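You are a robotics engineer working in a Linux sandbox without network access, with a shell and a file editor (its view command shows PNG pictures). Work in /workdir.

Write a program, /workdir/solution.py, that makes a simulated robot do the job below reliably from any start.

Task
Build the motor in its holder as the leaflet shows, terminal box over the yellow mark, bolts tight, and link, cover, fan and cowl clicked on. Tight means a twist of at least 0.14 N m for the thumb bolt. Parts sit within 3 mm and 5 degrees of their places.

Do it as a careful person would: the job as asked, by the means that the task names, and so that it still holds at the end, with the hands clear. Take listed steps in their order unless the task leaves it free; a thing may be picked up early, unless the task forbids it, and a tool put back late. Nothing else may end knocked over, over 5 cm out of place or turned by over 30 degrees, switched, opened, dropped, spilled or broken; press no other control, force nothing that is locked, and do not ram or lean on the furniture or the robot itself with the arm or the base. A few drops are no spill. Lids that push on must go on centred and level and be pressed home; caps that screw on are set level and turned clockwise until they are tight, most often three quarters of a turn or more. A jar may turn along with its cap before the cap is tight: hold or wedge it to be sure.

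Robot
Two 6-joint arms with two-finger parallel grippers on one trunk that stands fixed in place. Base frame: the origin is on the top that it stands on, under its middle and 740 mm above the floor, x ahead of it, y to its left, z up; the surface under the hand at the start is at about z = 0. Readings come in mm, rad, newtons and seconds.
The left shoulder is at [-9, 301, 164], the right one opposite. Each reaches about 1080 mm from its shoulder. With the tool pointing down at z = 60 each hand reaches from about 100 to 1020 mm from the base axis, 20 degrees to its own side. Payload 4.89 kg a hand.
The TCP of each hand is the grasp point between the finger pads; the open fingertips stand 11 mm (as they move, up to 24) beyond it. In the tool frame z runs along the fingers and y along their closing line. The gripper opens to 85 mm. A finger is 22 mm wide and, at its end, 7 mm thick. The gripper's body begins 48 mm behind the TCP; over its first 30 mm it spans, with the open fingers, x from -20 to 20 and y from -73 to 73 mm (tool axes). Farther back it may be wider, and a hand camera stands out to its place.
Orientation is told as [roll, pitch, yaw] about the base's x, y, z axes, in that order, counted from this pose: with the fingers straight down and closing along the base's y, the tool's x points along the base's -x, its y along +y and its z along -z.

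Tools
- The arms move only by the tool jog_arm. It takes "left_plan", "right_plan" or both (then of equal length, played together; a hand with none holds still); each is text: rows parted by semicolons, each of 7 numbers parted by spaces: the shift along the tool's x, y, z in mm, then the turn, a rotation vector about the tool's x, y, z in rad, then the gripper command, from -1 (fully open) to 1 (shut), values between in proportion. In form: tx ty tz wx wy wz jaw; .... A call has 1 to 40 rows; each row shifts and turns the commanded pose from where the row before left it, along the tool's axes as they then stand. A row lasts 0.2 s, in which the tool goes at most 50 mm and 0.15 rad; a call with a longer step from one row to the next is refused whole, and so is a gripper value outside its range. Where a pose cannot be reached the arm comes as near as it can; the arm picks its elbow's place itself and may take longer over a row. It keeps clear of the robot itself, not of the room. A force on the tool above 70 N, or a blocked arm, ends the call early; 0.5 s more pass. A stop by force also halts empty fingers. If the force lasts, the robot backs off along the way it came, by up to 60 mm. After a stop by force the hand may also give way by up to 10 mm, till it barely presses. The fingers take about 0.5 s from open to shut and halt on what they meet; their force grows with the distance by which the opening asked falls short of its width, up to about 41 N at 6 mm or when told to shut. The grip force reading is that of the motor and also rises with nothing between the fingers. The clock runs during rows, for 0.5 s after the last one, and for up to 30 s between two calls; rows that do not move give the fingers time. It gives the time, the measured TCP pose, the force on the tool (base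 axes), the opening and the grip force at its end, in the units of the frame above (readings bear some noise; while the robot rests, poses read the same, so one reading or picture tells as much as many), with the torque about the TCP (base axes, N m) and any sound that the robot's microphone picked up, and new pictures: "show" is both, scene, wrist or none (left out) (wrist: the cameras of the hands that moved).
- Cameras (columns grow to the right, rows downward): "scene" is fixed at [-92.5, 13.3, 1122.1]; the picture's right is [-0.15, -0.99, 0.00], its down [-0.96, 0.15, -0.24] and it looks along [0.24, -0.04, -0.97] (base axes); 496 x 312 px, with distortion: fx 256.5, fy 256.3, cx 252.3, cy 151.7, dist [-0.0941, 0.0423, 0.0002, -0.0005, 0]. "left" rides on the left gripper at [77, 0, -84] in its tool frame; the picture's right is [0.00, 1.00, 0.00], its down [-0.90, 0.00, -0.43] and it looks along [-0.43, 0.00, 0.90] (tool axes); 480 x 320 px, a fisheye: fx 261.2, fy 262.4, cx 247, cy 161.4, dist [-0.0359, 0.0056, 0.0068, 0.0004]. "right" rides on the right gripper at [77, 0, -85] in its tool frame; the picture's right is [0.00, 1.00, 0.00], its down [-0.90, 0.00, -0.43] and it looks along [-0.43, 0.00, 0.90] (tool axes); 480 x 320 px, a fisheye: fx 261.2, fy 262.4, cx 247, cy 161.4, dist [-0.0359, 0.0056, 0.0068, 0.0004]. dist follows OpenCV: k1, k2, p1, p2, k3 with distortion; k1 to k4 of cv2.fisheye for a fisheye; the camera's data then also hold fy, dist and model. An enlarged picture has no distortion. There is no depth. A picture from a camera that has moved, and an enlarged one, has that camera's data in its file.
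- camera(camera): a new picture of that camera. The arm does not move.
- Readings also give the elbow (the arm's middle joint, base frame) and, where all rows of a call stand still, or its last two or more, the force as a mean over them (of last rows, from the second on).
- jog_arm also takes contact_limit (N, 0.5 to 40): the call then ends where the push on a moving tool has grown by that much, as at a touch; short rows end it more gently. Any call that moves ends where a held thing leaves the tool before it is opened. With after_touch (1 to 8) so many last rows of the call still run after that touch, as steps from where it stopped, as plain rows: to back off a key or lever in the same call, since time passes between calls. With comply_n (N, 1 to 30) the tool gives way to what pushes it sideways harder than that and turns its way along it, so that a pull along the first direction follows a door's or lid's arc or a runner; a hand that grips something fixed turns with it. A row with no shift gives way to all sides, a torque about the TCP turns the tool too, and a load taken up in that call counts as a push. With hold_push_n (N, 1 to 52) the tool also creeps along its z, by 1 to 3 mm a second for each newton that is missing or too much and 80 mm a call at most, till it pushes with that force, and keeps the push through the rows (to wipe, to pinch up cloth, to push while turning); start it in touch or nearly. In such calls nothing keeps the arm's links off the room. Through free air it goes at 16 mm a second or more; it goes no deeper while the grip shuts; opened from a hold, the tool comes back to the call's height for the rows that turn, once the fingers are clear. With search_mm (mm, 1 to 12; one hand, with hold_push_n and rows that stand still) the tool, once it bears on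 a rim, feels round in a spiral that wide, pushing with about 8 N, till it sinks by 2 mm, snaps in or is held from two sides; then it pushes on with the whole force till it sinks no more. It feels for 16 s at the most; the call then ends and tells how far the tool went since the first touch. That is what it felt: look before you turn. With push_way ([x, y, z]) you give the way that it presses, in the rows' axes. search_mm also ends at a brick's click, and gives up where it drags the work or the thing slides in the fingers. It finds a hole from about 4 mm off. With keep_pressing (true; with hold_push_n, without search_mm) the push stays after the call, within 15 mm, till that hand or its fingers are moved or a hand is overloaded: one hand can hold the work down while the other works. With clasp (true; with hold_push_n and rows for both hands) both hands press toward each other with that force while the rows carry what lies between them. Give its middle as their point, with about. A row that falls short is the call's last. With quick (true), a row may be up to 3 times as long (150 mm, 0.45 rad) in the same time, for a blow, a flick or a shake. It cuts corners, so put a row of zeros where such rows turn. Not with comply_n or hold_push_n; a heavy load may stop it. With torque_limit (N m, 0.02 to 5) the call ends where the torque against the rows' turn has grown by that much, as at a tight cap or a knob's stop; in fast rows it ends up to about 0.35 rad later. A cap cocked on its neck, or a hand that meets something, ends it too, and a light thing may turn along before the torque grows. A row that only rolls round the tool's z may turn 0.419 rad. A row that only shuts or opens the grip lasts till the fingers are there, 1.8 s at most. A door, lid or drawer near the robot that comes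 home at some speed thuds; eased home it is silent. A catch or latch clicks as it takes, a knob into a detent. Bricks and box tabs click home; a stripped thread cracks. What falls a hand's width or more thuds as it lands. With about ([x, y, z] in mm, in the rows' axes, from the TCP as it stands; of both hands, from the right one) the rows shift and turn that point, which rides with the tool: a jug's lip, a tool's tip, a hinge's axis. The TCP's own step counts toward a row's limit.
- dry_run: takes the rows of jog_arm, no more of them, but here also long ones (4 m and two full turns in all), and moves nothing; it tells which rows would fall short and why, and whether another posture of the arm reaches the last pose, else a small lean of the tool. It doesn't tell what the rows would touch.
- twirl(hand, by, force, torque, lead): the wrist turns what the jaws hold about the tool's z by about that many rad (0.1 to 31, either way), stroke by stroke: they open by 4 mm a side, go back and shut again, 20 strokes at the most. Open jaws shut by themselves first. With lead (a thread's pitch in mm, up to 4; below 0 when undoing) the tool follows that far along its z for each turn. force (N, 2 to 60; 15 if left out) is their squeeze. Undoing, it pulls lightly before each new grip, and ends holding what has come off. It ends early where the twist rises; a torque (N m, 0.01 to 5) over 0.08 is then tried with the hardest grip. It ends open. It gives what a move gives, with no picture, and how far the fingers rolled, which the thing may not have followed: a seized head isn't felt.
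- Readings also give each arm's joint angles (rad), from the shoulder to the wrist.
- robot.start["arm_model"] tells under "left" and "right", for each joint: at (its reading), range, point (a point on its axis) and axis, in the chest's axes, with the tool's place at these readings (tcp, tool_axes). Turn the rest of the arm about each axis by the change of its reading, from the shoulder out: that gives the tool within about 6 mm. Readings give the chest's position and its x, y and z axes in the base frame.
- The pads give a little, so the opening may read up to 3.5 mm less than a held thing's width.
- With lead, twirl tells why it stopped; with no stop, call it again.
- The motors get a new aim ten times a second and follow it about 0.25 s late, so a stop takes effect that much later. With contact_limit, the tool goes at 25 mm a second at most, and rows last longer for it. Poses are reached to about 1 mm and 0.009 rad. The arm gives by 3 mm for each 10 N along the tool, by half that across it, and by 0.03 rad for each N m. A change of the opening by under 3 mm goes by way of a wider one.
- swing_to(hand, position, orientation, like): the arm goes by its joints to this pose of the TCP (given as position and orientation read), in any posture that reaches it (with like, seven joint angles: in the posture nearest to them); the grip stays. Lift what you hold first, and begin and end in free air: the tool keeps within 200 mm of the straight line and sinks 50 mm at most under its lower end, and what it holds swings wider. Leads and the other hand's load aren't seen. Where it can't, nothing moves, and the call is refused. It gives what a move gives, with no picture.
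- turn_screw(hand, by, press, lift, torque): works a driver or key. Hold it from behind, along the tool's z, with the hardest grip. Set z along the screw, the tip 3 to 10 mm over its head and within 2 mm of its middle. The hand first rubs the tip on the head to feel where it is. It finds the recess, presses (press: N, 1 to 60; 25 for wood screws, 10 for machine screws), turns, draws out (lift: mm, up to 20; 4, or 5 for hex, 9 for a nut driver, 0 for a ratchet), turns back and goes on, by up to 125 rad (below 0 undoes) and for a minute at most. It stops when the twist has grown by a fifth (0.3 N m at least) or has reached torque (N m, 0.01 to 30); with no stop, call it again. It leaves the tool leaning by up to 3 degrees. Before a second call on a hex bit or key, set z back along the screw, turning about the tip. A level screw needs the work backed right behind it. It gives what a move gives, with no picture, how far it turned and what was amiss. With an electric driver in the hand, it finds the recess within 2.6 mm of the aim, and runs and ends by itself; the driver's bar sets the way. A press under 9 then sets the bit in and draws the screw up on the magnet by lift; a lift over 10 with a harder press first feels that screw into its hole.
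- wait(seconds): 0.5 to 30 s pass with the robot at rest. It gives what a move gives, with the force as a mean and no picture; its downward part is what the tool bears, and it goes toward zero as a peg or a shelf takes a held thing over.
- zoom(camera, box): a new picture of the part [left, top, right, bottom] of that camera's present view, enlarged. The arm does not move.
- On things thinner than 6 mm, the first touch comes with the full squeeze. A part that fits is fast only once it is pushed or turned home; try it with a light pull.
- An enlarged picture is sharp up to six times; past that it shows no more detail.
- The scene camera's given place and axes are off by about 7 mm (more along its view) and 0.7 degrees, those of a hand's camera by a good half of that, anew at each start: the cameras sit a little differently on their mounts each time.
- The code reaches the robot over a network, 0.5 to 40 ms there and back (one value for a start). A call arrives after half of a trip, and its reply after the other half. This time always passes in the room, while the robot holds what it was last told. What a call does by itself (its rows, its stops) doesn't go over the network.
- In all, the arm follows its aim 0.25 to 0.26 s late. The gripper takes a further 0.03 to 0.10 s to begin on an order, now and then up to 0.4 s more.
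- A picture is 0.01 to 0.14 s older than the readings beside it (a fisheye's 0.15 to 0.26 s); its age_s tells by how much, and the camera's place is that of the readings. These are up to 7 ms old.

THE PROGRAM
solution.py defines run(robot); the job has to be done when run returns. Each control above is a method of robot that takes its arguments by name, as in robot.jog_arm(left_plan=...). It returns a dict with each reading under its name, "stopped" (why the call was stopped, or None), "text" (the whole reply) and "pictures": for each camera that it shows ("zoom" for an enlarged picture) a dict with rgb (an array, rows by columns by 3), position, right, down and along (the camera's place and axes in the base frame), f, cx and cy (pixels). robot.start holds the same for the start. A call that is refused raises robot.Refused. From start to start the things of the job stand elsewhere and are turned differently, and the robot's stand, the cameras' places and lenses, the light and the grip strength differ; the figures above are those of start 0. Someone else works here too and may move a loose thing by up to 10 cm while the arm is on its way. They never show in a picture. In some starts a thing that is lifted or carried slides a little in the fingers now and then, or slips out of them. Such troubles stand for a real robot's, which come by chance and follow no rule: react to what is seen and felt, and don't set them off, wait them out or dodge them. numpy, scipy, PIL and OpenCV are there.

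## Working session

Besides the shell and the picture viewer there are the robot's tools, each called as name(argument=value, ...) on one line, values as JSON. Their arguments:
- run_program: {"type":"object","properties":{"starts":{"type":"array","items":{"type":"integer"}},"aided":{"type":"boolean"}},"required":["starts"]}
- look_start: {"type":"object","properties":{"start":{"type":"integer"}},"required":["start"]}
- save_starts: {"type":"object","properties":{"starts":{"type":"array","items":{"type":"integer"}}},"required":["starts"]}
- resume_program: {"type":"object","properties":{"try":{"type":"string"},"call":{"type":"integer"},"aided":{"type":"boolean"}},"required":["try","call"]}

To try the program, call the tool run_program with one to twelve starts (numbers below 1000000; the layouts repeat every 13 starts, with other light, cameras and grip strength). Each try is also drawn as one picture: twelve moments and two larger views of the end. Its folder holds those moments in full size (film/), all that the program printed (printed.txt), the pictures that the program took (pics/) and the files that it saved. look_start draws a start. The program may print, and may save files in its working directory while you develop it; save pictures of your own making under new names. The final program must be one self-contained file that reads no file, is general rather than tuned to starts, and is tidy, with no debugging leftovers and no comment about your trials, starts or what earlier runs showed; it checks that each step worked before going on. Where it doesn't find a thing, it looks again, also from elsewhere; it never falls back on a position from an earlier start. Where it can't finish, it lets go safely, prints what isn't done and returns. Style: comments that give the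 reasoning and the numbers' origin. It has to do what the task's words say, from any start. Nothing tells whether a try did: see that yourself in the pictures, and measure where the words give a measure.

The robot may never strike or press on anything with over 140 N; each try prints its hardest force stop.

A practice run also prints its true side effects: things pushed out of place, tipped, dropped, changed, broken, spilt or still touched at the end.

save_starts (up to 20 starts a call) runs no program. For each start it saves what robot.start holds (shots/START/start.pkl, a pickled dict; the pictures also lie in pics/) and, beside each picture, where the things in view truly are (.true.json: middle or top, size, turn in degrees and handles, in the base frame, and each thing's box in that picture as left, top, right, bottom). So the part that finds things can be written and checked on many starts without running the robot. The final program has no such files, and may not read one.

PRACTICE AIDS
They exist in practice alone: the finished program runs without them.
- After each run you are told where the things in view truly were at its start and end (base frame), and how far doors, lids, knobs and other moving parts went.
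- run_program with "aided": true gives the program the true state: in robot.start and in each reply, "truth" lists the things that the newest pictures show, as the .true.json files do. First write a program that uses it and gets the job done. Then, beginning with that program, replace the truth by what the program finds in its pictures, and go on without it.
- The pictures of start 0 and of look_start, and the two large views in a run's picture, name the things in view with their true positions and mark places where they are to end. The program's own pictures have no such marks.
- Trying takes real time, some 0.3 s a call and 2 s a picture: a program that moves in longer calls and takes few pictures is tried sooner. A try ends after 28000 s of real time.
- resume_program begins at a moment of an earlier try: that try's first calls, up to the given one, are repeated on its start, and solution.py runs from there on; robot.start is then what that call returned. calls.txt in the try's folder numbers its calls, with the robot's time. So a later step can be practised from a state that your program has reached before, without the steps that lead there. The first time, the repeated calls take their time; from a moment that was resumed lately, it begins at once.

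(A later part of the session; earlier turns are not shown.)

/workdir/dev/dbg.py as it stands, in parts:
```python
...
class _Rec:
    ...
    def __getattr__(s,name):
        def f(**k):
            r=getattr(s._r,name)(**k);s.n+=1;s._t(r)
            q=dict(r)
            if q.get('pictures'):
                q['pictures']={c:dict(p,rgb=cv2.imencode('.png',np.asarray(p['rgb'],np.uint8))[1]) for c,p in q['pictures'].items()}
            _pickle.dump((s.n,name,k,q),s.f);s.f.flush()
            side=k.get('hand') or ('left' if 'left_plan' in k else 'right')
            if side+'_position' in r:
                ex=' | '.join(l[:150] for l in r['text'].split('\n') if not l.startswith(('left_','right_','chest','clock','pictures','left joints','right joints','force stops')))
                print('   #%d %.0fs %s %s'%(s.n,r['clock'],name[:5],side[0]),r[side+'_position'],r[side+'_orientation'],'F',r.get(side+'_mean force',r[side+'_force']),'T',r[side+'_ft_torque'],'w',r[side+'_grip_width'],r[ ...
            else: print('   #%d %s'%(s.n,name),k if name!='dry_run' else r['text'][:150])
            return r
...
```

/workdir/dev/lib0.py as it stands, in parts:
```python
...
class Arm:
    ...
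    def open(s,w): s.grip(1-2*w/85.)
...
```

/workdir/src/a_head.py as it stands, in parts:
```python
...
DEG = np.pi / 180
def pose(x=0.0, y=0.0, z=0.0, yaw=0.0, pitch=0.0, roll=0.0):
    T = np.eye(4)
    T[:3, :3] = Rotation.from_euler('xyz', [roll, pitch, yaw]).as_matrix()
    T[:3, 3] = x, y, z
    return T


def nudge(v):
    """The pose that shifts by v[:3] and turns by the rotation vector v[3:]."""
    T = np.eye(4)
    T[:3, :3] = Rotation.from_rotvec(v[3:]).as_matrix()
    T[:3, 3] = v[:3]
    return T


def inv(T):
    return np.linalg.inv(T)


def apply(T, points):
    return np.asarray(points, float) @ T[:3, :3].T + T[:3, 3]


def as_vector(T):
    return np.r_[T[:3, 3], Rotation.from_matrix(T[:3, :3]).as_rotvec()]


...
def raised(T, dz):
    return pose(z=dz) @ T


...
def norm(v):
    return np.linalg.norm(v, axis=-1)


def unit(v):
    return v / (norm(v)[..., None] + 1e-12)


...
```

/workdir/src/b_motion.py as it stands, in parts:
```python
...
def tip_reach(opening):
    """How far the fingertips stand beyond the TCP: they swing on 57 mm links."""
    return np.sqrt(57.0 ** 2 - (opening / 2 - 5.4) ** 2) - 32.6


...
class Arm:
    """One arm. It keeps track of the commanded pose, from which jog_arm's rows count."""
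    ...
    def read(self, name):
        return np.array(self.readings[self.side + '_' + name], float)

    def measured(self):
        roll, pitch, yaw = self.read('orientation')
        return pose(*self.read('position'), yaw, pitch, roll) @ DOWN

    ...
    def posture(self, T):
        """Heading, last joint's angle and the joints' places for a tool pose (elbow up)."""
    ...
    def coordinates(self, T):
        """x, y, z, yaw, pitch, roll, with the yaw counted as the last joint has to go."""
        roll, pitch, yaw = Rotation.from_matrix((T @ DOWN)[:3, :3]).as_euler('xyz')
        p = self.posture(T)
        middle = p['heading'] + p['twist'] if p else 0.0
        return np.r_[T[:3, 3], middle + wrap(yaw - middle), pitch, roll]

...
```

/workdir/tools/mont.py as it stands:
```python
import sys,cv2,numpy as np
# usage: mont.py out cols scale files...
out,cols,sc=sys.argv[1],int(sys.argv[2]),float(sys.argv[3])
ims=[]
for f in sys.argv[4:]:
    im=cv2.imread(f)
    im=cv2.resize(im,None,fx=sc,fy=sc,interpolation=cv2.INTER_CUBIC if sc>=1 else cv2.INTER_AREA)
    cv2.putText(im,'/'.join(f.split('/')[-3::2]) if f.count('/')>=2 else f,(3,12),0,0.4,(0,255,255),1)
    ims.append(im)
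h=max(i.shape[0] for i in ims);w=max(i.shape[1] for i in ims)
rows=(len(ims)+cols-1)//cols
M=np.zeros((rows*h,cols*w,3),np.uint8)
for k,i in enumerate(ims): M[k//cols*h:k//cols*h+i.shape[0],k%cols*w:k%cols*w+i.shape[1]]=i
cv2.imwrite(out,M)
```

```bash
cd /workdir; grep -v "jog_a" runs/009_start1/out.txt | cut -c1-60 | paste - - | head -42; python3 tools/mont.py tmp/a.png 4 1 $(ls runs/009_start1/pics/*zoom.png | sed -n '9,18p;24p;27,30p') $(ls runs/009_start1/pics/*scene.png | tail -1)
```

```text
   #6 camera {'camera': 'scene'}	view [178.   2.  20.] -90 110 15 clear 73.86153154726023
   #8 zoom {'camera': 'left', 'box': [123, 0, 369, 235]}	view [178.   2.  20.] -90 110 40 clear 87.88466633874282
   #10 zoom {'camera': 'left', 'box': [150, 132, 345, 320]}	view [178.   2.  20.] -180 110 15 clear 93.69601495260503
   #12 zoom {'camera': 'left', 'box': [125, 0, 370, 234]}	view [178.   2.  20.] -135 90 45 clear 101.79706652789352
   #14 zoom {'camera': 'left', 'box': [144, 148, 347, 320]}	view [178.   2.  20.] 0 110 25 clear 76.7334949361165
   #16 zoom {'camera': 'left', 'box': [133, 45, 364, 276]}	view [178.   2.  20.] 90 110 15 clear 74.7418142231106
   #18 zoom {'camera': 'left', 'box': [125, 0, 371, 237]}	view [178.   2.  20.] 45 200 20 clear 88.55170766434975
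   #20 zoom {'camera': 'left', 'box': [169, 57, 326, 214]}	view [178.   2.  20.] -90 220 20 clear 85.7825759780234
   #22 zoom {'camera': 'left', 'box': [173, 61, 319, 208]}	view [ 288. -152.   70.] -90 150 10 clear 99.21443077954035
   #24 zoom {'camera': 'left', 'box': [161, 3, 332, 174]}	view [ 288. -152.   70.] -90 150 45 clear 132.76476959716908
   #26 zoom {'camera': 'left', 'box': [185, 188, 309, 311]}	view [ 271. -206.   60.] -90 150 10 clear 104.21132866776586
   #28 zoom {'camera': 'left', 'box': [196, 37, 299, 140]}	view [ 271. -206.   60.] -45 150 45 clear 107.15164693795646
   #30 zoom {'camera': 'left', 'box': [210, 212, 284, 286]}	view [  29. -140.   13.] -180 70 10 clear -28.24325404911079
view [  29. -140.   13.] -150 70 45 clear 20.275259749793108	   #32 zoom {'camera': 'left', 'box': [178, 182, 315, 318]}
view [  99. -171.    9.] -180 50 10 clear 27.89822879246705	   #34 zoom {'camera': 'left', 'box': [190, 39, 293, 142]}
view [  99. -171.    9.] -135 50 45 clear 30.944707441098814	   #36 zoom {'camera': 'left', 'box': [210, 215, 283, 287]}
view [ 183. -325.   13.] -135 60 10 clear -11.1218825817066	view [ 183. -325.   13.] -90 60 45 clear 70.78603936050115
   #38 zoom {'camera': 'left', 'box': [199, 200, 296, 298]}	view [178.   2.  20.] 90 130 15 clear 82.97704602677635
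   #45 zoom {'camera': 'right', 'box': [137, 4, 354, 220]}	view [178.   2.  20.] 180 130 15 clear 92.77068296955485
   #47 zoom {'camera': 'right', 'box': [135, 3, 354, 222]}	view [178.   2.  20.] 0 130 35 clear 26.793113058722255
   #49 zoom {'camera': 'right', 'box': [152, 111, 338, 297]}	view [178.   2.  20.] -90 130 20 clear 30.59796519547409
   #51 zoom {'camera': 'right', 'box': [139, 32, 352, 245]}	view [159. 206.  10.] 180 50 10 clear 74.5264813752824
   #53 zoom {'camera': 'right', 'box': [206, 52, 288, 134]}	view [159. 206.  10.] 0 50 48 clear 72.93396509366548
   #55 zoom {'camera': 'right', 'box': [215, 231, 279, 295]}	view [ 74. 211.  10.] 180 60 10 clear 51.781344974511256
   #57 zoom {'camera': 'right', 'box': [201, 43, 295, 138]}	view [ 74. 211.  10.] 135 60 48 clear 53.190891938832905
   #59 zoom {'camera': 'right', 'box': [214, 227, 279, 292]}	view [221. 331.  17.] 135 50 10 clear 16.829364003093104
the right arm did not get there: None	view [221. 331.  17.] 180 50 48 clear 26.096392567955064
   #62 zoom {'camera': 'right', 'box': [211, 229, 275, 293]}	view [323. 350.  18.] 90 50 10 clear 63.12102225506891
   #64 zoom {'camera': 'right', 'box': [202, 52, 290, 139]}	view [323. 350.  18.] 90 50 48 clear 65.01902250411197
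   #66 zoom {'camera': 'right', 'box': [212, 234, 276, 298]}	view [291. 198.  20.] 90 80 10 clear 89.64320139390978
   #68 zoom {'camera': 'right', 'box': [145, 1, 339, 195]}	view [291. 198.  20.] 0 80 48 clear 101.57888732875168
   #70 zoom {'camera': 'right', 'box': [185, 200, 316, 320]}	view [251. 191.  20.] 0 80 10 clear 121.82856462271411
   #72 zoom {'camera': 'right', 'box': [208, 46, 297, 134]}	view [251. 191.  20.] 70 80 48 clear 126.60295245034459
   #74 zoom {'camera': 'right', 'box': [215, 233, 279, 297]}	view [  9. 135.  10.] 180 70 10 clear -35.668033610857385
view [  9. 135.  10.] 200 70 48 clear 53.40701818202156	   #76 zoom {'camera': 'right', 'box': [180, 193, 313, 320]}
   #77 camera {'camera': 'scene'}	   #80 camera {'camera': 'right'}
   #82 camera {'camera': 'right'}	   #84 camera {'camera': 'right'}
   #86 camera {'camera': 'right'}	   #88 camera {'camera': 'right'}
   #90 camera {'camera': 'right'}	   #92 camera {'camera': 'right'}
   #94 camera {'camera': 'right'}	   #96 camera {'camera': 'right'}
   #98 camera {'camera': 'right'}	   #100 camera {'camera': 'right'}
   #102 camera {'camera': 'right'}	   #104 camera {'camera': 'right'}
```

View /workdir/tmp/a.png

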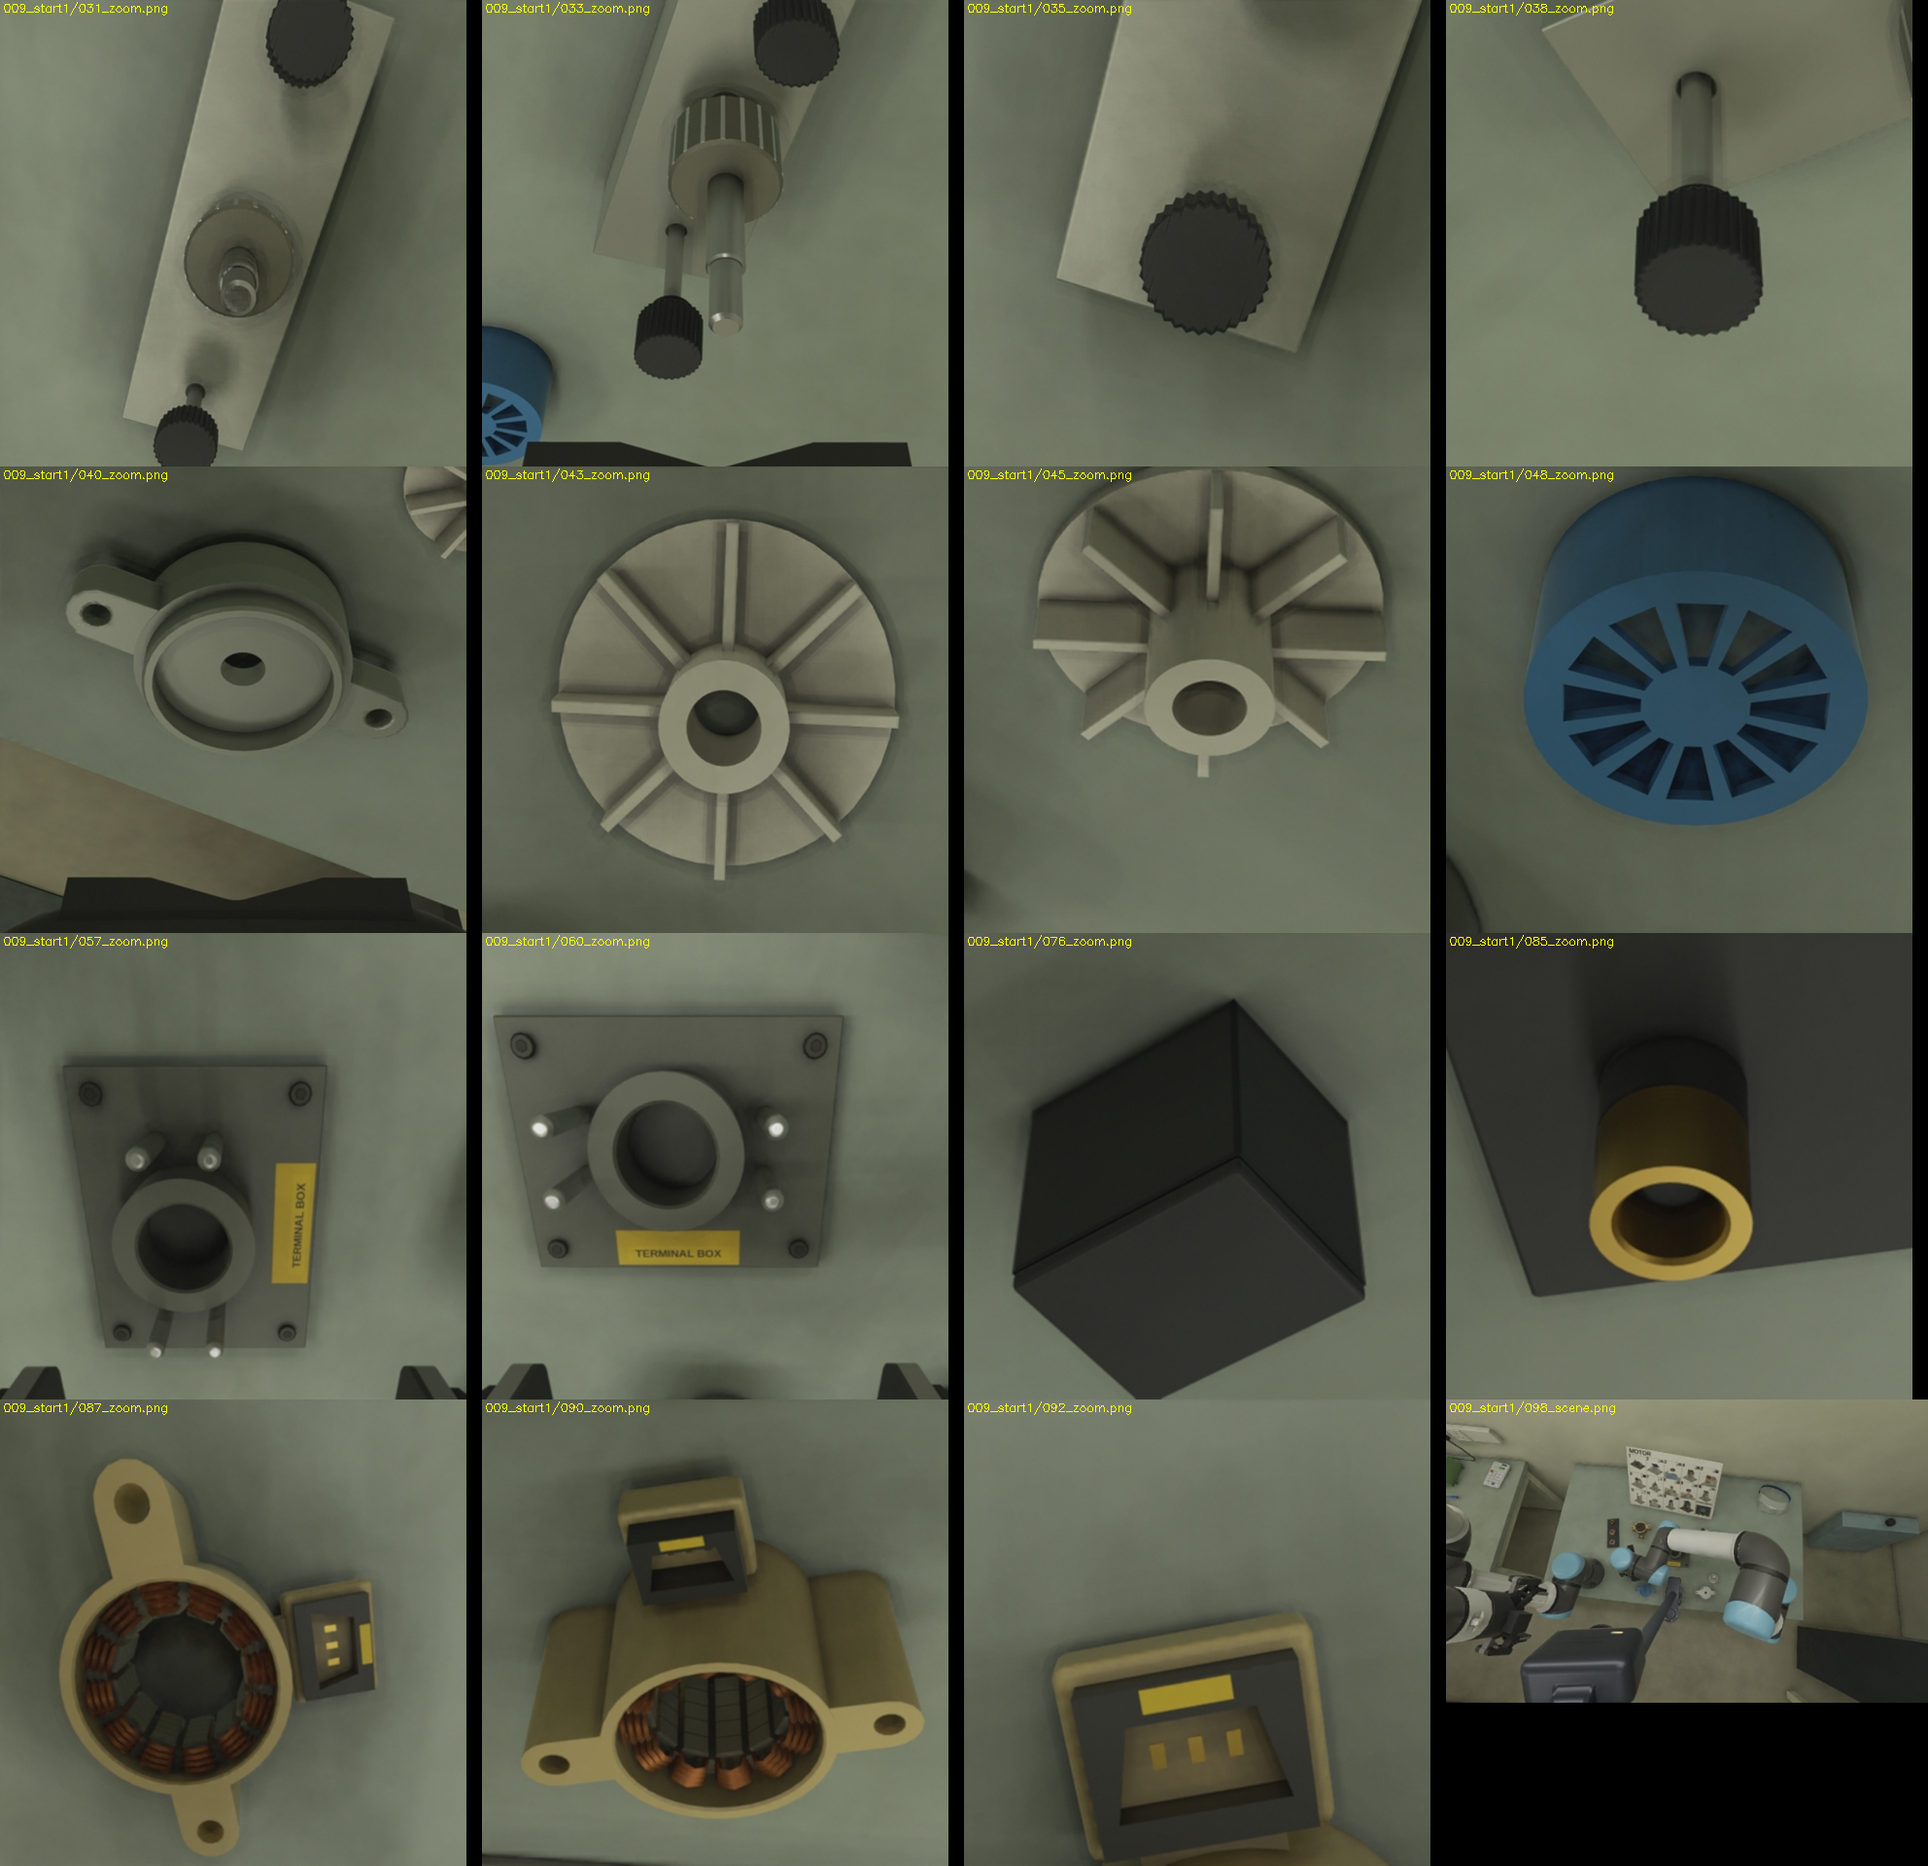

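```bash
cd /workdir; cat > src/c_vision.py <<'E'
# ---------------------------------------------------------------------------
# Pictures, and fitting the edges of a known shape to them
# ---------------------------------------------------------------------------

# The hand camera in the tool frame as its data give it; the true mount is calibrated.
MOUNT = np.array([[0, -0.90278, -0.43010, 77.0], [1, 0, 0, 0],
                  [0, -0.43010, 0.90278, -84.6], [0, 0, 0, 1]])


class View:
    """A picture of a hand camera. Its camera data tell the tool's pose ten times finer
    than the pose readings do."""

    def __init__(self, picture, mount=MOUNT, opening=85.0):
        self.picture, self.mount, self.opening = picture, mount, opening
        self.image = cv2.GaussianBlur(np.asarray(picture['rgb'], np.float32), (0, 0), 0.8)
        given = np.eye(4)
        given[:3] = np.transpose([picture[k] for k in ('right', 'down', 'along', 'position')])
        self.tool = nudge(as_vector(given @ inv(MOUNT)))

    @property
    def camera(self):
        return self.tool @ self.mount

    def pixels(self, points):
        """Where points, given in the camera's frame, lie in the picture."""
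        p = self.picture
        if p.get('model') == 'fisheye':
            r = norm(points[..., :2]) + 1e-9
            angle = np.arctan2(r, points[..., 2])
            scale = angle * np.polyval(np.r_[p['dist'][::-1], 1], angle ** 2) / r
        else:
            scale = 1 / np.maximum(points[..., 2], 1.0)
        return points[..., :2] * scale[..., None] * [p['f'], p.get('fy', p['f'])] + [p['cx'], p['cy']]

    def project(self, points):
        return self.pixels(apply(inv(self.camera), points))

    def inside(self, uv, margin=2):
        rows, columns = self.image.shape[:2]
        return np.all((uv > margin) & (uv < [columns - 1 - margin, rows - 1 - margin]), axis=-1)

    def colours(self, uv):
        """Bilinear samples of the picture."""
        rows, columns = self.image.shape[:2]
        uv = np.clip(uv, 0, [columns - 1.001, rows - 1.001])
        i, j = uv[..., 1].astype(int), uv[..., 0].astype(int)
        a, b = (uv[..., 1] - i)[..., None], (uv[..., 0] - j)[..., None]
        im = self.image
        return ((1 - a) * ((1 - b) * im[i, j] + b * im[i, j + 1])
                + a * ((1 - b) * im[i + 1, j] + b * im[i + 1, j + 1]))

    def unhidden(self, points):
        """Which points, given in the base frame, the hand itself does not hide."""
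        half, tip = self.opening / 2, tip_reach(self.opening)
        hand = [box(0, 0, 42, 80, -90, -46)]
        for s in (-1, 1):
            hand += [box(0, s * (half + 3.5), 24, 9, tip - 40, tip + 1),
                     box(0, s * (half + 9), 20, 14, tip - 45, tip - 14),
                     box(0, s * (half + 12), 38, 46, tip - 80, tip - 37)]
        return ~hidden(hand, apply(inv(self.tool), points), self.mount[:3, 3])


def box(x, y, length, width, z0, z1):
    return 'box', np.array([x - length / 2, y - width / 2, z0]), np.array([x + length / 2, y + width / 2, z1])


def drum(x, y, radius, z0, z1):
    return ('drum',) + box(x, y, 2 * radius, 2 * radius, z0, z1)[1:]


def hidden(solids, points, eye):
    """Which points have one of the solids between them and the eye."""
    ray = unit(eye - points) + 1e-9
    covered = np.zeros(points.shape[:-1], bool)
    for kind, low, high in solids:
        low, high = low + 0.15, high - 0.15      # a solid does not hide its own edges
        t0, t1 = (low - points) / ray, (high - points) / ray
        enter, leave = np.minimum(t0, t1).max(-1), np.maximum(t0, t1).min(-1)
        if kind == 'drum':
            offset = points[..., :2] - (low + high)[:2] / 2
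            a = (ray[..., :2] ** 2).sum(-1)
            middle = -(offset * ray[..., :2]).sum(-1) / a
            chord = middle ** 2 - ((offset ** 2).sum(-1) - ((high[0] - low[0]) / 2) ** 2) / a
            half = np.sqrt(np.maximum(chord, 0))
            enter, leave = np.maximum(enter, middle - half), np.minimum(leave, middle + half)
        covered |= leave > np.maximum(enter, 0)
    return covered


def arc(radius, z, x=0.0, y=0.0, start=0.0, end=360.0, count=48):
    """Edge samples (point, tangent) along a level circle."""
    a = np.radians(start + (end - start) * (np.arange(count) + 0.5) / count)
    c, s = np.cos(a), np.sin(a)
    return np.c_[x + radius * c, y + radius * s, z + 0 * a, -s, c, 0 * a]


def line(a, b, count=8):
    a, b = np.array(a, float), np.array(b, float)
    return np.c_[a + np.linspace(0.12, 0.88, count)[:, None] * (b - a), np.tile(unit(b - a), (count, 1))]


def outline(corners, z, count=8):
    return np.vstack([line((*a, z), (*b, z), count) for a, b in zip(corners, corners[1:] + corners[:1])])


def rectangle(x, y, length, width, z, count=8):
    signs = (-1, -1), (1, -1), (1, 1), (-1, 1)
    return outline([(x + i * length / 2, y + j * width / 2) for i, j in signs], z, count)


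class Shape:
    """A thing's sharp edges, its round flanks (drums) and the solids that hide them."""

    def __init__(self, edges, solids, flanks=()):
        self.edges, self.solids, self.flanks = np.vstack(edges), list(solids), list(flanks)

    def samples(self, eye):
        found = [self.edges]
        for _, low, high in self.flanks:
            middle, radius = (low + high)[:2] / 2, (high[0] - low[0]) / 2
            to_eye = eye[:2] - middle
            spread = np.arccos(min(radius / (norm(to_eye) + 1e-9), 1.0))
            for a in np.arctan2(to_eye[1], to_eye[0]) + np.array([-spread, spread]):
                at = middle + radius * np.array([np.cos(a), np.sin(a)])
                found.append(line((*at, low[2]), (*at, high[2]), 10))
        return np.vstack(found)

    def drawn(self, view, T, others=None):
        """Pixels and normals of the edge samples with the thing at T, and which of them show
        (worked out only if the other things, pairs of shape and pose, are given)."""
        to_camera = inv(view.camera) @ T
        eye = inv(to_camera)[:3, 3]
        s = self.samples(eye)
        uv = view.pixels(apply(to_camera, s[:, :3]))
        if others is None:
            return uv, None, None
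        tangent = unit(view.pixels(apply(to_camera, s[:, :3] + 0.1 * s[:, 3:])) - uv)
        points = apply(T, s[:, :3])
        shows = view.inside(uv) & ~hidden(self.solids, s[:, :3], eye) & view.unhidden(points)
        for shape, at in others:
            shows &= ~hidden(shape.solids, apply(inv(at), points), apply(inv(at), view.camera[:3, 3]))
        return uv, tangent[:, ::-1] * [1, -1], shows


def edge_profiles(view, uv, normal, reach):
    """Edge strength along each normal, every half pixel. The root evens out dark and bright."""
    steps = np.arange(-np.ceil(reach) - 1.5, np.ceil(reach) + 1.75, 0.5)
    grid = uv[:, None] + steps[:, None] * normal[:, None]
    along = normal[:, None, ::-1] * [1, -1]
    tone = 16 * np.sqrt(sum(view.colours(grid + k * along) for k in (-1.5, 0, 1.5)) / 3 + 4)
    return steps[1:-1], norm(tone[:, 2:] - tone[:, :-2])


def nearest_edges(view, uv, normal, reach):
    """For each sample the offset (pixels) of the likeliest edge within reach, and its weight."""
    steps, g = edge_profiles(view, uv, normal, reach)
    before, at, after, steps = g[:, :-2], g[:, 1:-1], g[:, 2:], steps[1:-1]
    weight = at ** 2 / (at ** 2 + 4.0 ** 2)      # the grain of a plain surface gives about 1
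    merit = ((at >= before) & (at > after)) * np.sqrt(at) * weight * np.exp(-(steps / reach) ** 2)
    best = np.arange(len(uv)), merit.argmax(1)
    curve = np.minimum(before[best] - 2 * at[best] + after[best], -1e-6)
    offset = steps[best[1]] + np.clip(0.25 * (before[best] - after[best]) / curve, -0.5, 0.5)
    return offset, weight[best] * (merit[best] > 0)


def fit_edges(views, draw, spread, reaches, start=None):
    """Gauss-Newton on parameters x, with a prior of this spread about zero, so that the edges
    of draw(x, view, full) meet those of the pictures. Gives x and the share of edges met."""
    spread = np.array(spread, float)
    x = np.zeros(len(spread)) if start is None else np.array(start, float)
    for reach in reaches:
        matches = []
        for view in views:
            uv, normal, shows = draw(x, view, True)
            offset, weight = nearest_edges(view, uv[shows], normal[shows], reach)
            slopes = [((draw(x + step, view, False)[0] - uv) * normal).sum(1)[shows] / 1e-3
                      for step in np.diag(spread) * 1e-3]
            matches.append(np.c_[offset, weight, np.transpose(slopes)])
        matches = np.vstack(matches)
        offset, weight, J = matches[:, 0], matches[:, 1], matches[:, 2:]
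        change = np.zeros(len(x))
        for scale in (reach, reach / 2, reach / 4, reach / 4):
            w = weight / (1 + ((offset - J @ change) / scale) ** 2) ** 2
            change = np.linalg.solve((J.T * w) @ J + np.eye(len(x)), (J.T * w) @ offset - x / spread)
        x = x + change * spread
    met = weight * (np.abs(offset - J @ change) < 1.2)
    return x, met.sum() / max(len(met), 20)


E
cat > tools/common.py <<'E'
import pickle,glob,sys,os,json
import numpy as np, cv2
np.set_printoptions(precision=3,suppress=True,linewidth=200)
for _f in sorted(glob.glob('/workdir/src/*.py')): exec(compile(open(_f).read(),_f,'exec'))
def load(run):
    d=glob.glob('/workdir/runs/%03d_*'%run)[0]
    f=open(d+'/log.pkl','rb');out={};w={'left':85,'right':85}
    while True:
        try:n,name,k,r=pickle.load(f)
        except Exception:break
        for s in w: w[s]=r.get(s+'_grip_width',w[s])
        r['name']=name;r['args']=k;r['w']=dict(w);out[n]=r
    return out
def pic(r):
    p=dict(list(r['pictures'].values())[0]);p['rgb']=cv2.imdecode(p['rgb'],1);return p
def vw(r,mounts=None):
    s=r['args']['camera'];v=View(pic(r),mounts[s] if mounts else MOUNT,r['w'].get(s,85));v.side=s;return v
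def overlay(v,items,sc=2,others=()):
    im=cv2.resize(np.clip(v.picture['rgb'][...,::-1]*1.4,0,255).astype(np.uint8),None,fx=sc,fy=sc,interpolation=cv2.INTER_CUBIC)
    for sh,T in items:
        uv,n,s=sh.drawn(v,T,others)
        for u in uv[s]: cv2.circle(im,tuple(np.round(((u+.5)*sc-.5)*16).astype(int)),int(12*sc),(255,0,255),-1,cv2.LINE_AA,4)
    return im
def mont(ims,cols,out='/workdir/tmp/a.png'):
    h=max(i.shape[0] for i in ims);w=max(i.shape[1] for i in ims)
    M=np.zeros(((len(ims)+cols-1)//cols*h,cols*w,3),np.uint8)
    for k,i in enumerate(ims): M[k//cols*h:k//cols*h+i.shape[0],k%cols*w:k%cols*w+i.shape[1]]=i
    cv2.imwrite(out,M)
def rect(v,T,xr,yr,s=5,grid=10):
    """picture on the plane z=0 of T, y up"""
    X,Y=np.meshgrid(np.arange(xr[0],xr[1],1/s),np.arange(yr[1],yr[0],-1/s))
    im=np.clip(v.colours(v.project(apply(T,np.dstack([X,Y,0*X]))))[...,::-1]*1.5,0,255).astype(np.uint8).copy()
    for x in range(int(np.ceil(xr[0]/grid))*grid,int(xr[1]),grid):
        for y in range(int(np.ceil(yr[0]/grid))*grid,int(yr[1])+1,grid):
            cv2.drawMarker(im,(int(round((x-xr[0])*s)),int(round((yr[1]-y)*s))),(0,255,255) if x*y else (0,0,255),0,5)
        cv2.putText(im,str(x),(int((x-xr[0])*s)-8,10),0,.35,(255,255,255))
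    for y in range(int(np.ceil(yr[0]/grid))*grid,int(yr[1]),grid): cv2.putText(im,str(y),(0,int((yr[1]-y)*s)+4),0,.35,(255,255,255))
    return im
def side(v,p,xr,zr,s=5,grid=10):
    d=np.array(p[:2])-v.camera[:2,3]
    return rect(v,pose(p[0],p[1],0,np.arctan2(d[1],d[0])-np.pi/2,0,np.pi/2),xr,zr,s,grid)
def back(v,uv,z):
    p=v.picture;d=np.c_[(np.atleast_2d(uv)-[p['cx'],p['cy']])/p['f'],np.ones(len(np.atleast_2d(uv)))]@v.camera[:3,:3].T
    return v.camera[:3,3]+d*((z-v.camera[2,3])/d[:,2])[:,None]
E
cat > tmp/t.py <<'E'
exec(open('/workdir/tools/common.py').read())
L=load(9)
A=Arm(None,'right',L[79])
for n in range(80,107,2):
    v=vw(L[n]);p=A.posture(v.tool);r=L[n-1]
    el=p['lower'][3,:3]-A.base;wr=p['lower'][15,:3]-A.base
    out=np.array([np.cos(p['heading']),np.sin(p['heading']),0])
    q2=np.arctan2(el@out,el[2]);q4=np.arctan2((wr-el)@out,(wr-el)[2])-q2
    print(v.tool[:3,3],v.tool[:3,3]-r['right_position'],A.coordinates(v.tool)[3:]/DEG,np.array([p['heading'],q2,q4,p['twist']])/DEG,(np.array(r['right_joint angles'])/DEG).round(1))
vs=[vw(L[n]) for n in (8,10,12,14,16,18,20,22)]
from scipy.optimize import least_squares
obs=[]
for v in vs:
    im=v.image;m=((im[...,0]-im[...,2])>45).astype(np.uint8)
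    c=max(cv2.findContours(m,0,1)[0],key=cv2.contourArea)
    q=cv2.approxPolyDP(c,6,True)[:,0].astype(float)
    if len(q)!=4: obs.append(None);continue
    X=back(v,q,5);o=np.argsort(np.arctan2(*(X-X.mean(0))[:,1::-1].T));obs.append(q[o]);X0=X[o]
def res(x):
    out=[]
    for v,q in zip(vs,obs):
        v.mount=nudge(np.r_[x[:2],0,0,0,0])@MOUNT@nudge(np.r_[0,0,0,x[2:5]])
        if q is not None: out+=list((v.project(x[5:].reshape(4,3))-q).ravel())
    return out
s=least_squares(res,np.r_[np.zeros(5),X0.ravel()],loss='soft_l1');print(s.x[:5],s.x[5:].reshape(4,3),np.std(s.fun),len(s.fun));res(s.x)
C=s.x[5:].reshape(4,3);d=C[0]-C[3];T=pose(*C.mean(0),np.arctan2(d[1],d[0]))@pose(0,48)
print(as_vector(T))
mont([rect(vs[2],T,(-80,80),(-70,60),4),rect(vs[2],raised(T,30),(-60,60),(-50,50),5),side(vs[3],T[:3,3],(-60,60),(-20,90),5)],3)
E
python3 tmp/t.py
```

```text
[197.255  -3.077 201.107] [0.155 1.223 0.507] [89.967 -0.082 -0.345] [ 54.137  -6.424 117.929  35.83 ] [ 54.   -6.6   0.  118.1 111.8  90.1 -35.9]
[197.155  -3.066 201.11 ] [0.055 1.234 0.51 ] [89.97  -0.087 -0.348] [ 54.149  -6.43  117.935  35.822] [ 54.   -6.6   0.  118.1 111.8  90.1 -35.9]
[198.023  -2.888 201.103] [-0.177  1.212  0.703] [89.989 -0.076 -0.344] [ 54.068  -6.358 117.871  35.921] [ 53.9  -6.5   0.  118.1 111.8  90.1 -36. ]
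[199.122  -2.658 201.124] [0.222 1.442 0.624] [89.974 -0.094 -0.329] [ 53.951  -6.283 117.804  36.023] [ 53.8  -6.4   0.  118.  111.8  90.1 -36.1]
[199.122  -2.658 201.124] [0.322 1.442 0.624] [89.977 -0.094 -0.332] [ 53.953  -6.284 117.804  36.024] [ 53.8  -6.4   0.  118.  111.8  90.1 -36.1]
[199.118  -2.658 201.124] [0.318 1.442 0.624] [89.979 -0.094 -0.33 ] [ 53.952  -6.284 117.804  36.027] [ 53.8  -6.4   0.  118.  111.8  90.1 -36.1]
[199.118  -2.658 201.124] [0.218 1.442 0.624] [89.979 -0.094 -0.333] [ 53.954  -6.284 117.805  36.026] [ 53.8  -6.4   0.  118.  111.8  90.1 -36.1]
[199.118  -2.658 201.124] [0.218 1.442 0.624] [89.979 -0.094 -0.333] [ 53.954  -6.284 117.805  36.026] [ 53.8  -6.4   0.  118.  111.8  90.1 -36.1]
[199.118  -2.658 201.124] [0.218 1.442 0.624] [89.979 -0.094 -0.333] [ 53.954  -6.284 117.805  36.026] [ 53.8  -6.4   0.  118.  111.8  90.1 -36.1]
[199.122  -2.658 201.124] [0.222 1.442 0.624] [89.977 -0.094 -0.332] [ 53.953  -6.284 117.804  36.024] [ 53.8  -6.4   0.  118.  111.8  90.1 -36.1]
[199.118  -2.658 201.124] [0.318 1.442 0.624] [89.979 -0.094 -0.333] [ 53.954  -6.284 117.805  36.026] [ 53.8  -6.4   0.  118.  111.8  90.1 -36.1]
[199.118  -2.658 201.124] [0.318 1.442 0.624] [89.979 -0.094 -0.333] [ 53.954  -6.284 117.805  36.026] [ 53.8  -6.4   0.  118.  111.8  90.1 -36.1]
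[197.929  -1.788 201.203] [0.229 1.512 0.603] [89.978 -0.076 -0.341] [ 54.165  -6.212 117.727  35.813] [ 54.   -6.4   0.  118.  111.8  90.1 -35.9]
[197.929  -1.777 201.207] [0.229 1.523 0.607] [89.978 -0.082 -0.341] [ 54.165  -6.214 117.729  35.814] [ 54.   -6.4   0.  118.  111.8  90.1 -35.9]
[ 0.301  1.146 -0.005 -0.013  0.005] [[141.054  -9.817   2.746]
 [158.283 -10.392   3.565]
 [158.859  48.636   4.051]
 [141.278  49.148   3.113]] 0.943648197703405 56
[197.868  19.212   3.369  -0.     -0.     -1.575]
```

View /workdir/tmp/a.png

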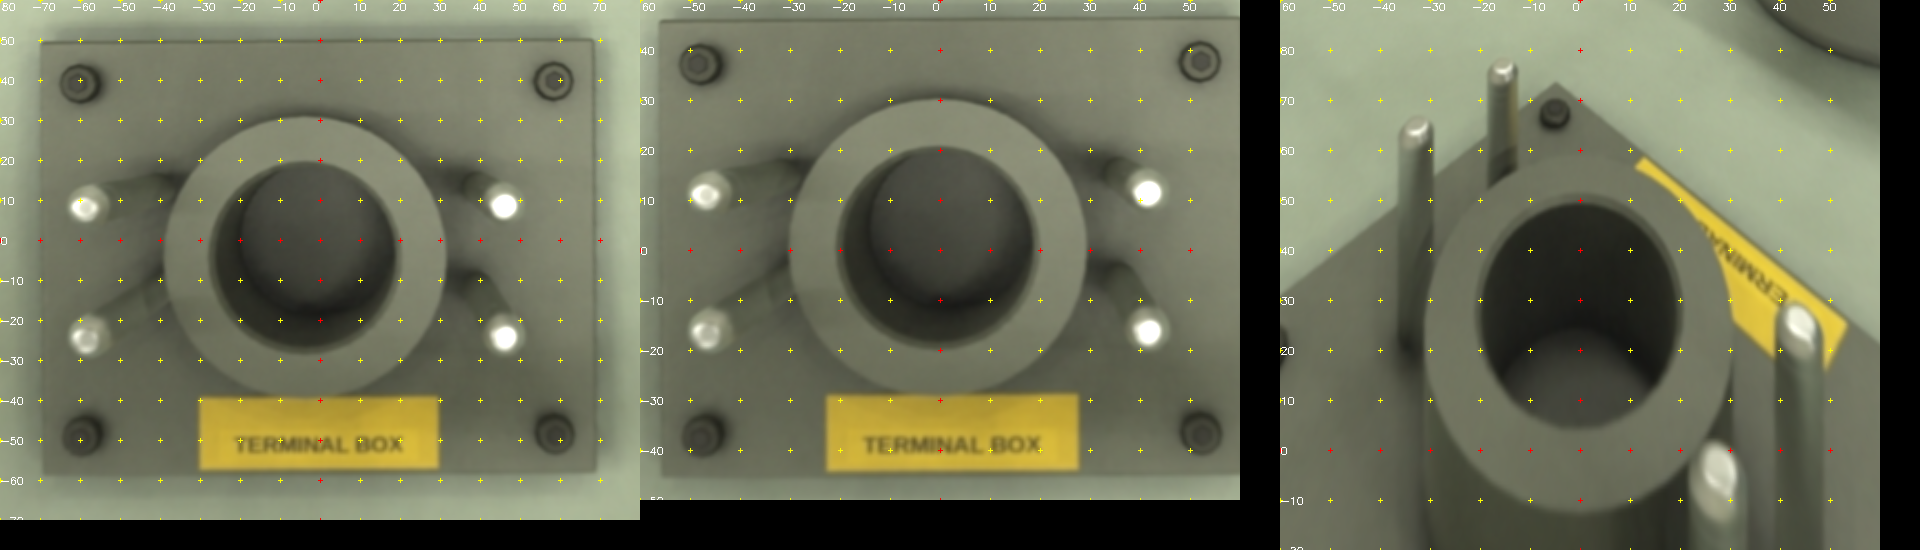

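```bash
cd /workdir; cat > tmp/t.py <<'E'
exec(open('/workdir/tools/common.py').read())
L=load(9)
vs=[vw(L[n]) for n in (8,10,12,14,16,18,20,22,45,47,49,51)]
G=dict(lw=60,lh=18,ly=-48,R=30,zr=34,ri=20.5,pw=140,ph=110,py=-4,zp=4,px=38,pyy=12,pz=58,pr=3.5)
def holder(g):
    globals().update(g)
    pins=[drum(i*px,j*pyy,pr,4,pz) for i in(-1,1) for j in(-1,1)]
    return Shape([rectangle(0,ly,lw,lh,4,16),arc(R,zr),arc(ri,zr),rectangle(0,py,pw,ph,zp)]+[arc(2,pz,i*px,j*pyy,count=8) for i in(-1,1) for j in(-1,1)],[drum(0,0,R,0,zr)]+pins,pins)
for free in (0,1,2):
  def setup(x,v):
    k=0 if v.side=='left' else 1
    y=x[13*k:13*k+13]
    v.mount=nudge(np.r_[y[:3],0,0,0])@MOUNT@nudge(np.r_[0,0,0,y[3:6]])
    if not hasattr(v,'p0'): v.p0=dict(v.picture)
    v.picture['f']=v.p0['f']*(1+y[10]);v.picture['cx']=v.p0['cx']+x[11];v.picture['cy']=v.p0['cy']+x[12]
    return holder({k:G[k]+x[26+i] for i,k in enumerate(G)}),pose(197.9+y[6],19.2+y[7],y[8],-1.575+y[9])
  def draw(x,v,full):
    sh,T=setup(x,v);return sh.drawn(v,T,() if full else None)
  e=1e-6
  one=[3,3,3,.01,.01,.01,2,2,e,.02,.01 if free>1 else e,1 if free else e,1 if free else e]
  if not free: x=np.zeros(26+len(G));x[:6]=.3,1.1,0,-.005,-.013,.005
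  x,q=fit_edges(vs,draw,one*2+[1]*len(G),[15,12,8,6,4,3,3,2,2] if not free else [3,2,2],x)
  print(q,'\n',x[:13],'\n',x[13:26],{k:round(float(G[k]+x[26+i]),2) for i,k in enumerate(G)})
  out=[]
  for v in vs:
    sh,T=setup(x,v)
    y,q=fit_edges([v],lambda y,v,full:sh.drawn(v,pose(y[0],y[1])@T@pose(yaw=y[2]),() if full else None),[2,2,.02],[3,2,2])
    out.append([*y,q])
  print(np.array(out).T)
  if free==1: pickle.dump({v.side:v.mount for v in vs},open('tmp/m1.pkl','wb'))
mont([overlay(v,[setup(x,v)],1) for v in (vs[1],vs[3],vs[9])],3)
E
python3 tmp/t.py
```

```text
0.7483779751595254 
 [ 1.134  1.285 -2.337 -0.006 -0.013  0.005  1.019  0.521 -0.     0.006 -0.    -0.     0.   ] 
 [-0.886  1.047  8.775 -0.002  0.003 -0.001  0.593  2.138  0.     0.008  0.     0.     0.   ] {'lw': 60.39, 'lh': 18.24, 'ly': -49.2, 'R': 30.18, 'zr': 33.44, 'ri': 19.26, 'pw': 139.43, 'ph': 108.35, 'py': -4.16, 'zp': 4.16, 'px': 40.03, 'pyy': 12.6, 'pz': 52.06, 'pr': 3.98}
[[-0.008 -0.022  0.003  0.056  0.212 -0.134  0.042  0.039  0.125 -0.13  -0.069  0.049]
 [ 0.004 -0.476  0.164 -0.018  0.041 -0.205 -0.012 -0.038  0.015 -0.042 -0.042  0.105]
 [ 0.     0.001 -0.    -0.    -0.001 -0.001  0.     0.    -0.    -0.001 -0.001 -0.   ]
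 [ 0.794  0.779  0.78   0.727  0.769  0.799  0.764  0.783  0.819  0.764  0.625  0.764]]
0.7472751523467461 
 [ 1.022  1.222 -2.409 -0.006 -0.013  0.005  1.013  0.521 -0.     0.007 -0.    -0.132  0.24 ] 
 [-1.016  1.048  8.707 -0.001  0.003 -0.001  0.588  2.136  0.     0.008  0.     0.     0.   ] {'lw': 60.39, 'lh': 18.24, 'ly': -49.2, 'R': 30.17, 'zr': 33.48, 'ri': 19.26, 'pw': 139.42, 'ph': 108.34, 'py': -4.15, 'zp': 4.17, 'px': 40.01, 'pyy': 12.6, 'pz': 52.22, 'pr': 3.98}
[[-0.006 -0.024  0.006  0.064  0.215 -0.141  0.036  0.039  0.124 -0.128 -0.057  0.043]
 [ 0.005 -0.394  0.164 -0.005  0.041 -0.226 -0.017 -0.045  0.011 -0.047 -0.036  0.12 ]
 [ 0.     0.001 -0.     0.    -0.001 -0.001  0.    -0.    -0.    -0.001 -0.001  0.   ]
 [ 0.794  0.769  0.781  0.726  0.766  0.799  0.773  0.774  0.817  0.766  0.611  0.764]]
0.7450174545488987 
 [ 0.938  1.264 -2.154 -0.006 -0.013  0.004  1.016  0.516 -0.     0.006 -0.001 -0.037  0.31 ] 
 [-0.238  1.011  7.343 -0.002  0.003 -0.001  0.618  2.149  0.     0.009  0.008  0.     0.   ] {'lw': 60.37, 'lh': 18.24, 'ly': -49.21, 'R': 30.18, 'zr': 33.43, 'ri': 19.27, 'pw': 139.41, 'ph': 108.37, 'py': -4.15, 'zp': 4.16, 'px': 40.02, 'pyy': 12.61, 'pz': 52.24, 'pr': 3.98}
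[[-0.006 -0.027  0.005  0.072  0.204 -0.134  0.029  0.041  0.101 -0.114 -0.045  0.037]
 [ 0.004 -0.356  0.17   0.005  0.046 -0.24  -0.021 -0.034  0.029 -0.033 -0.044  0.106]
 [ 0.     0.001 -0.     0.    -0.    -0.001  0.    -0.    -0.    -0.    -0.001  0.   ]
 [ 0.794  0.766  0.787  0.726  0.762  0.796  0.773  0.774  0.821  0.76   0.609  0.771]]
```

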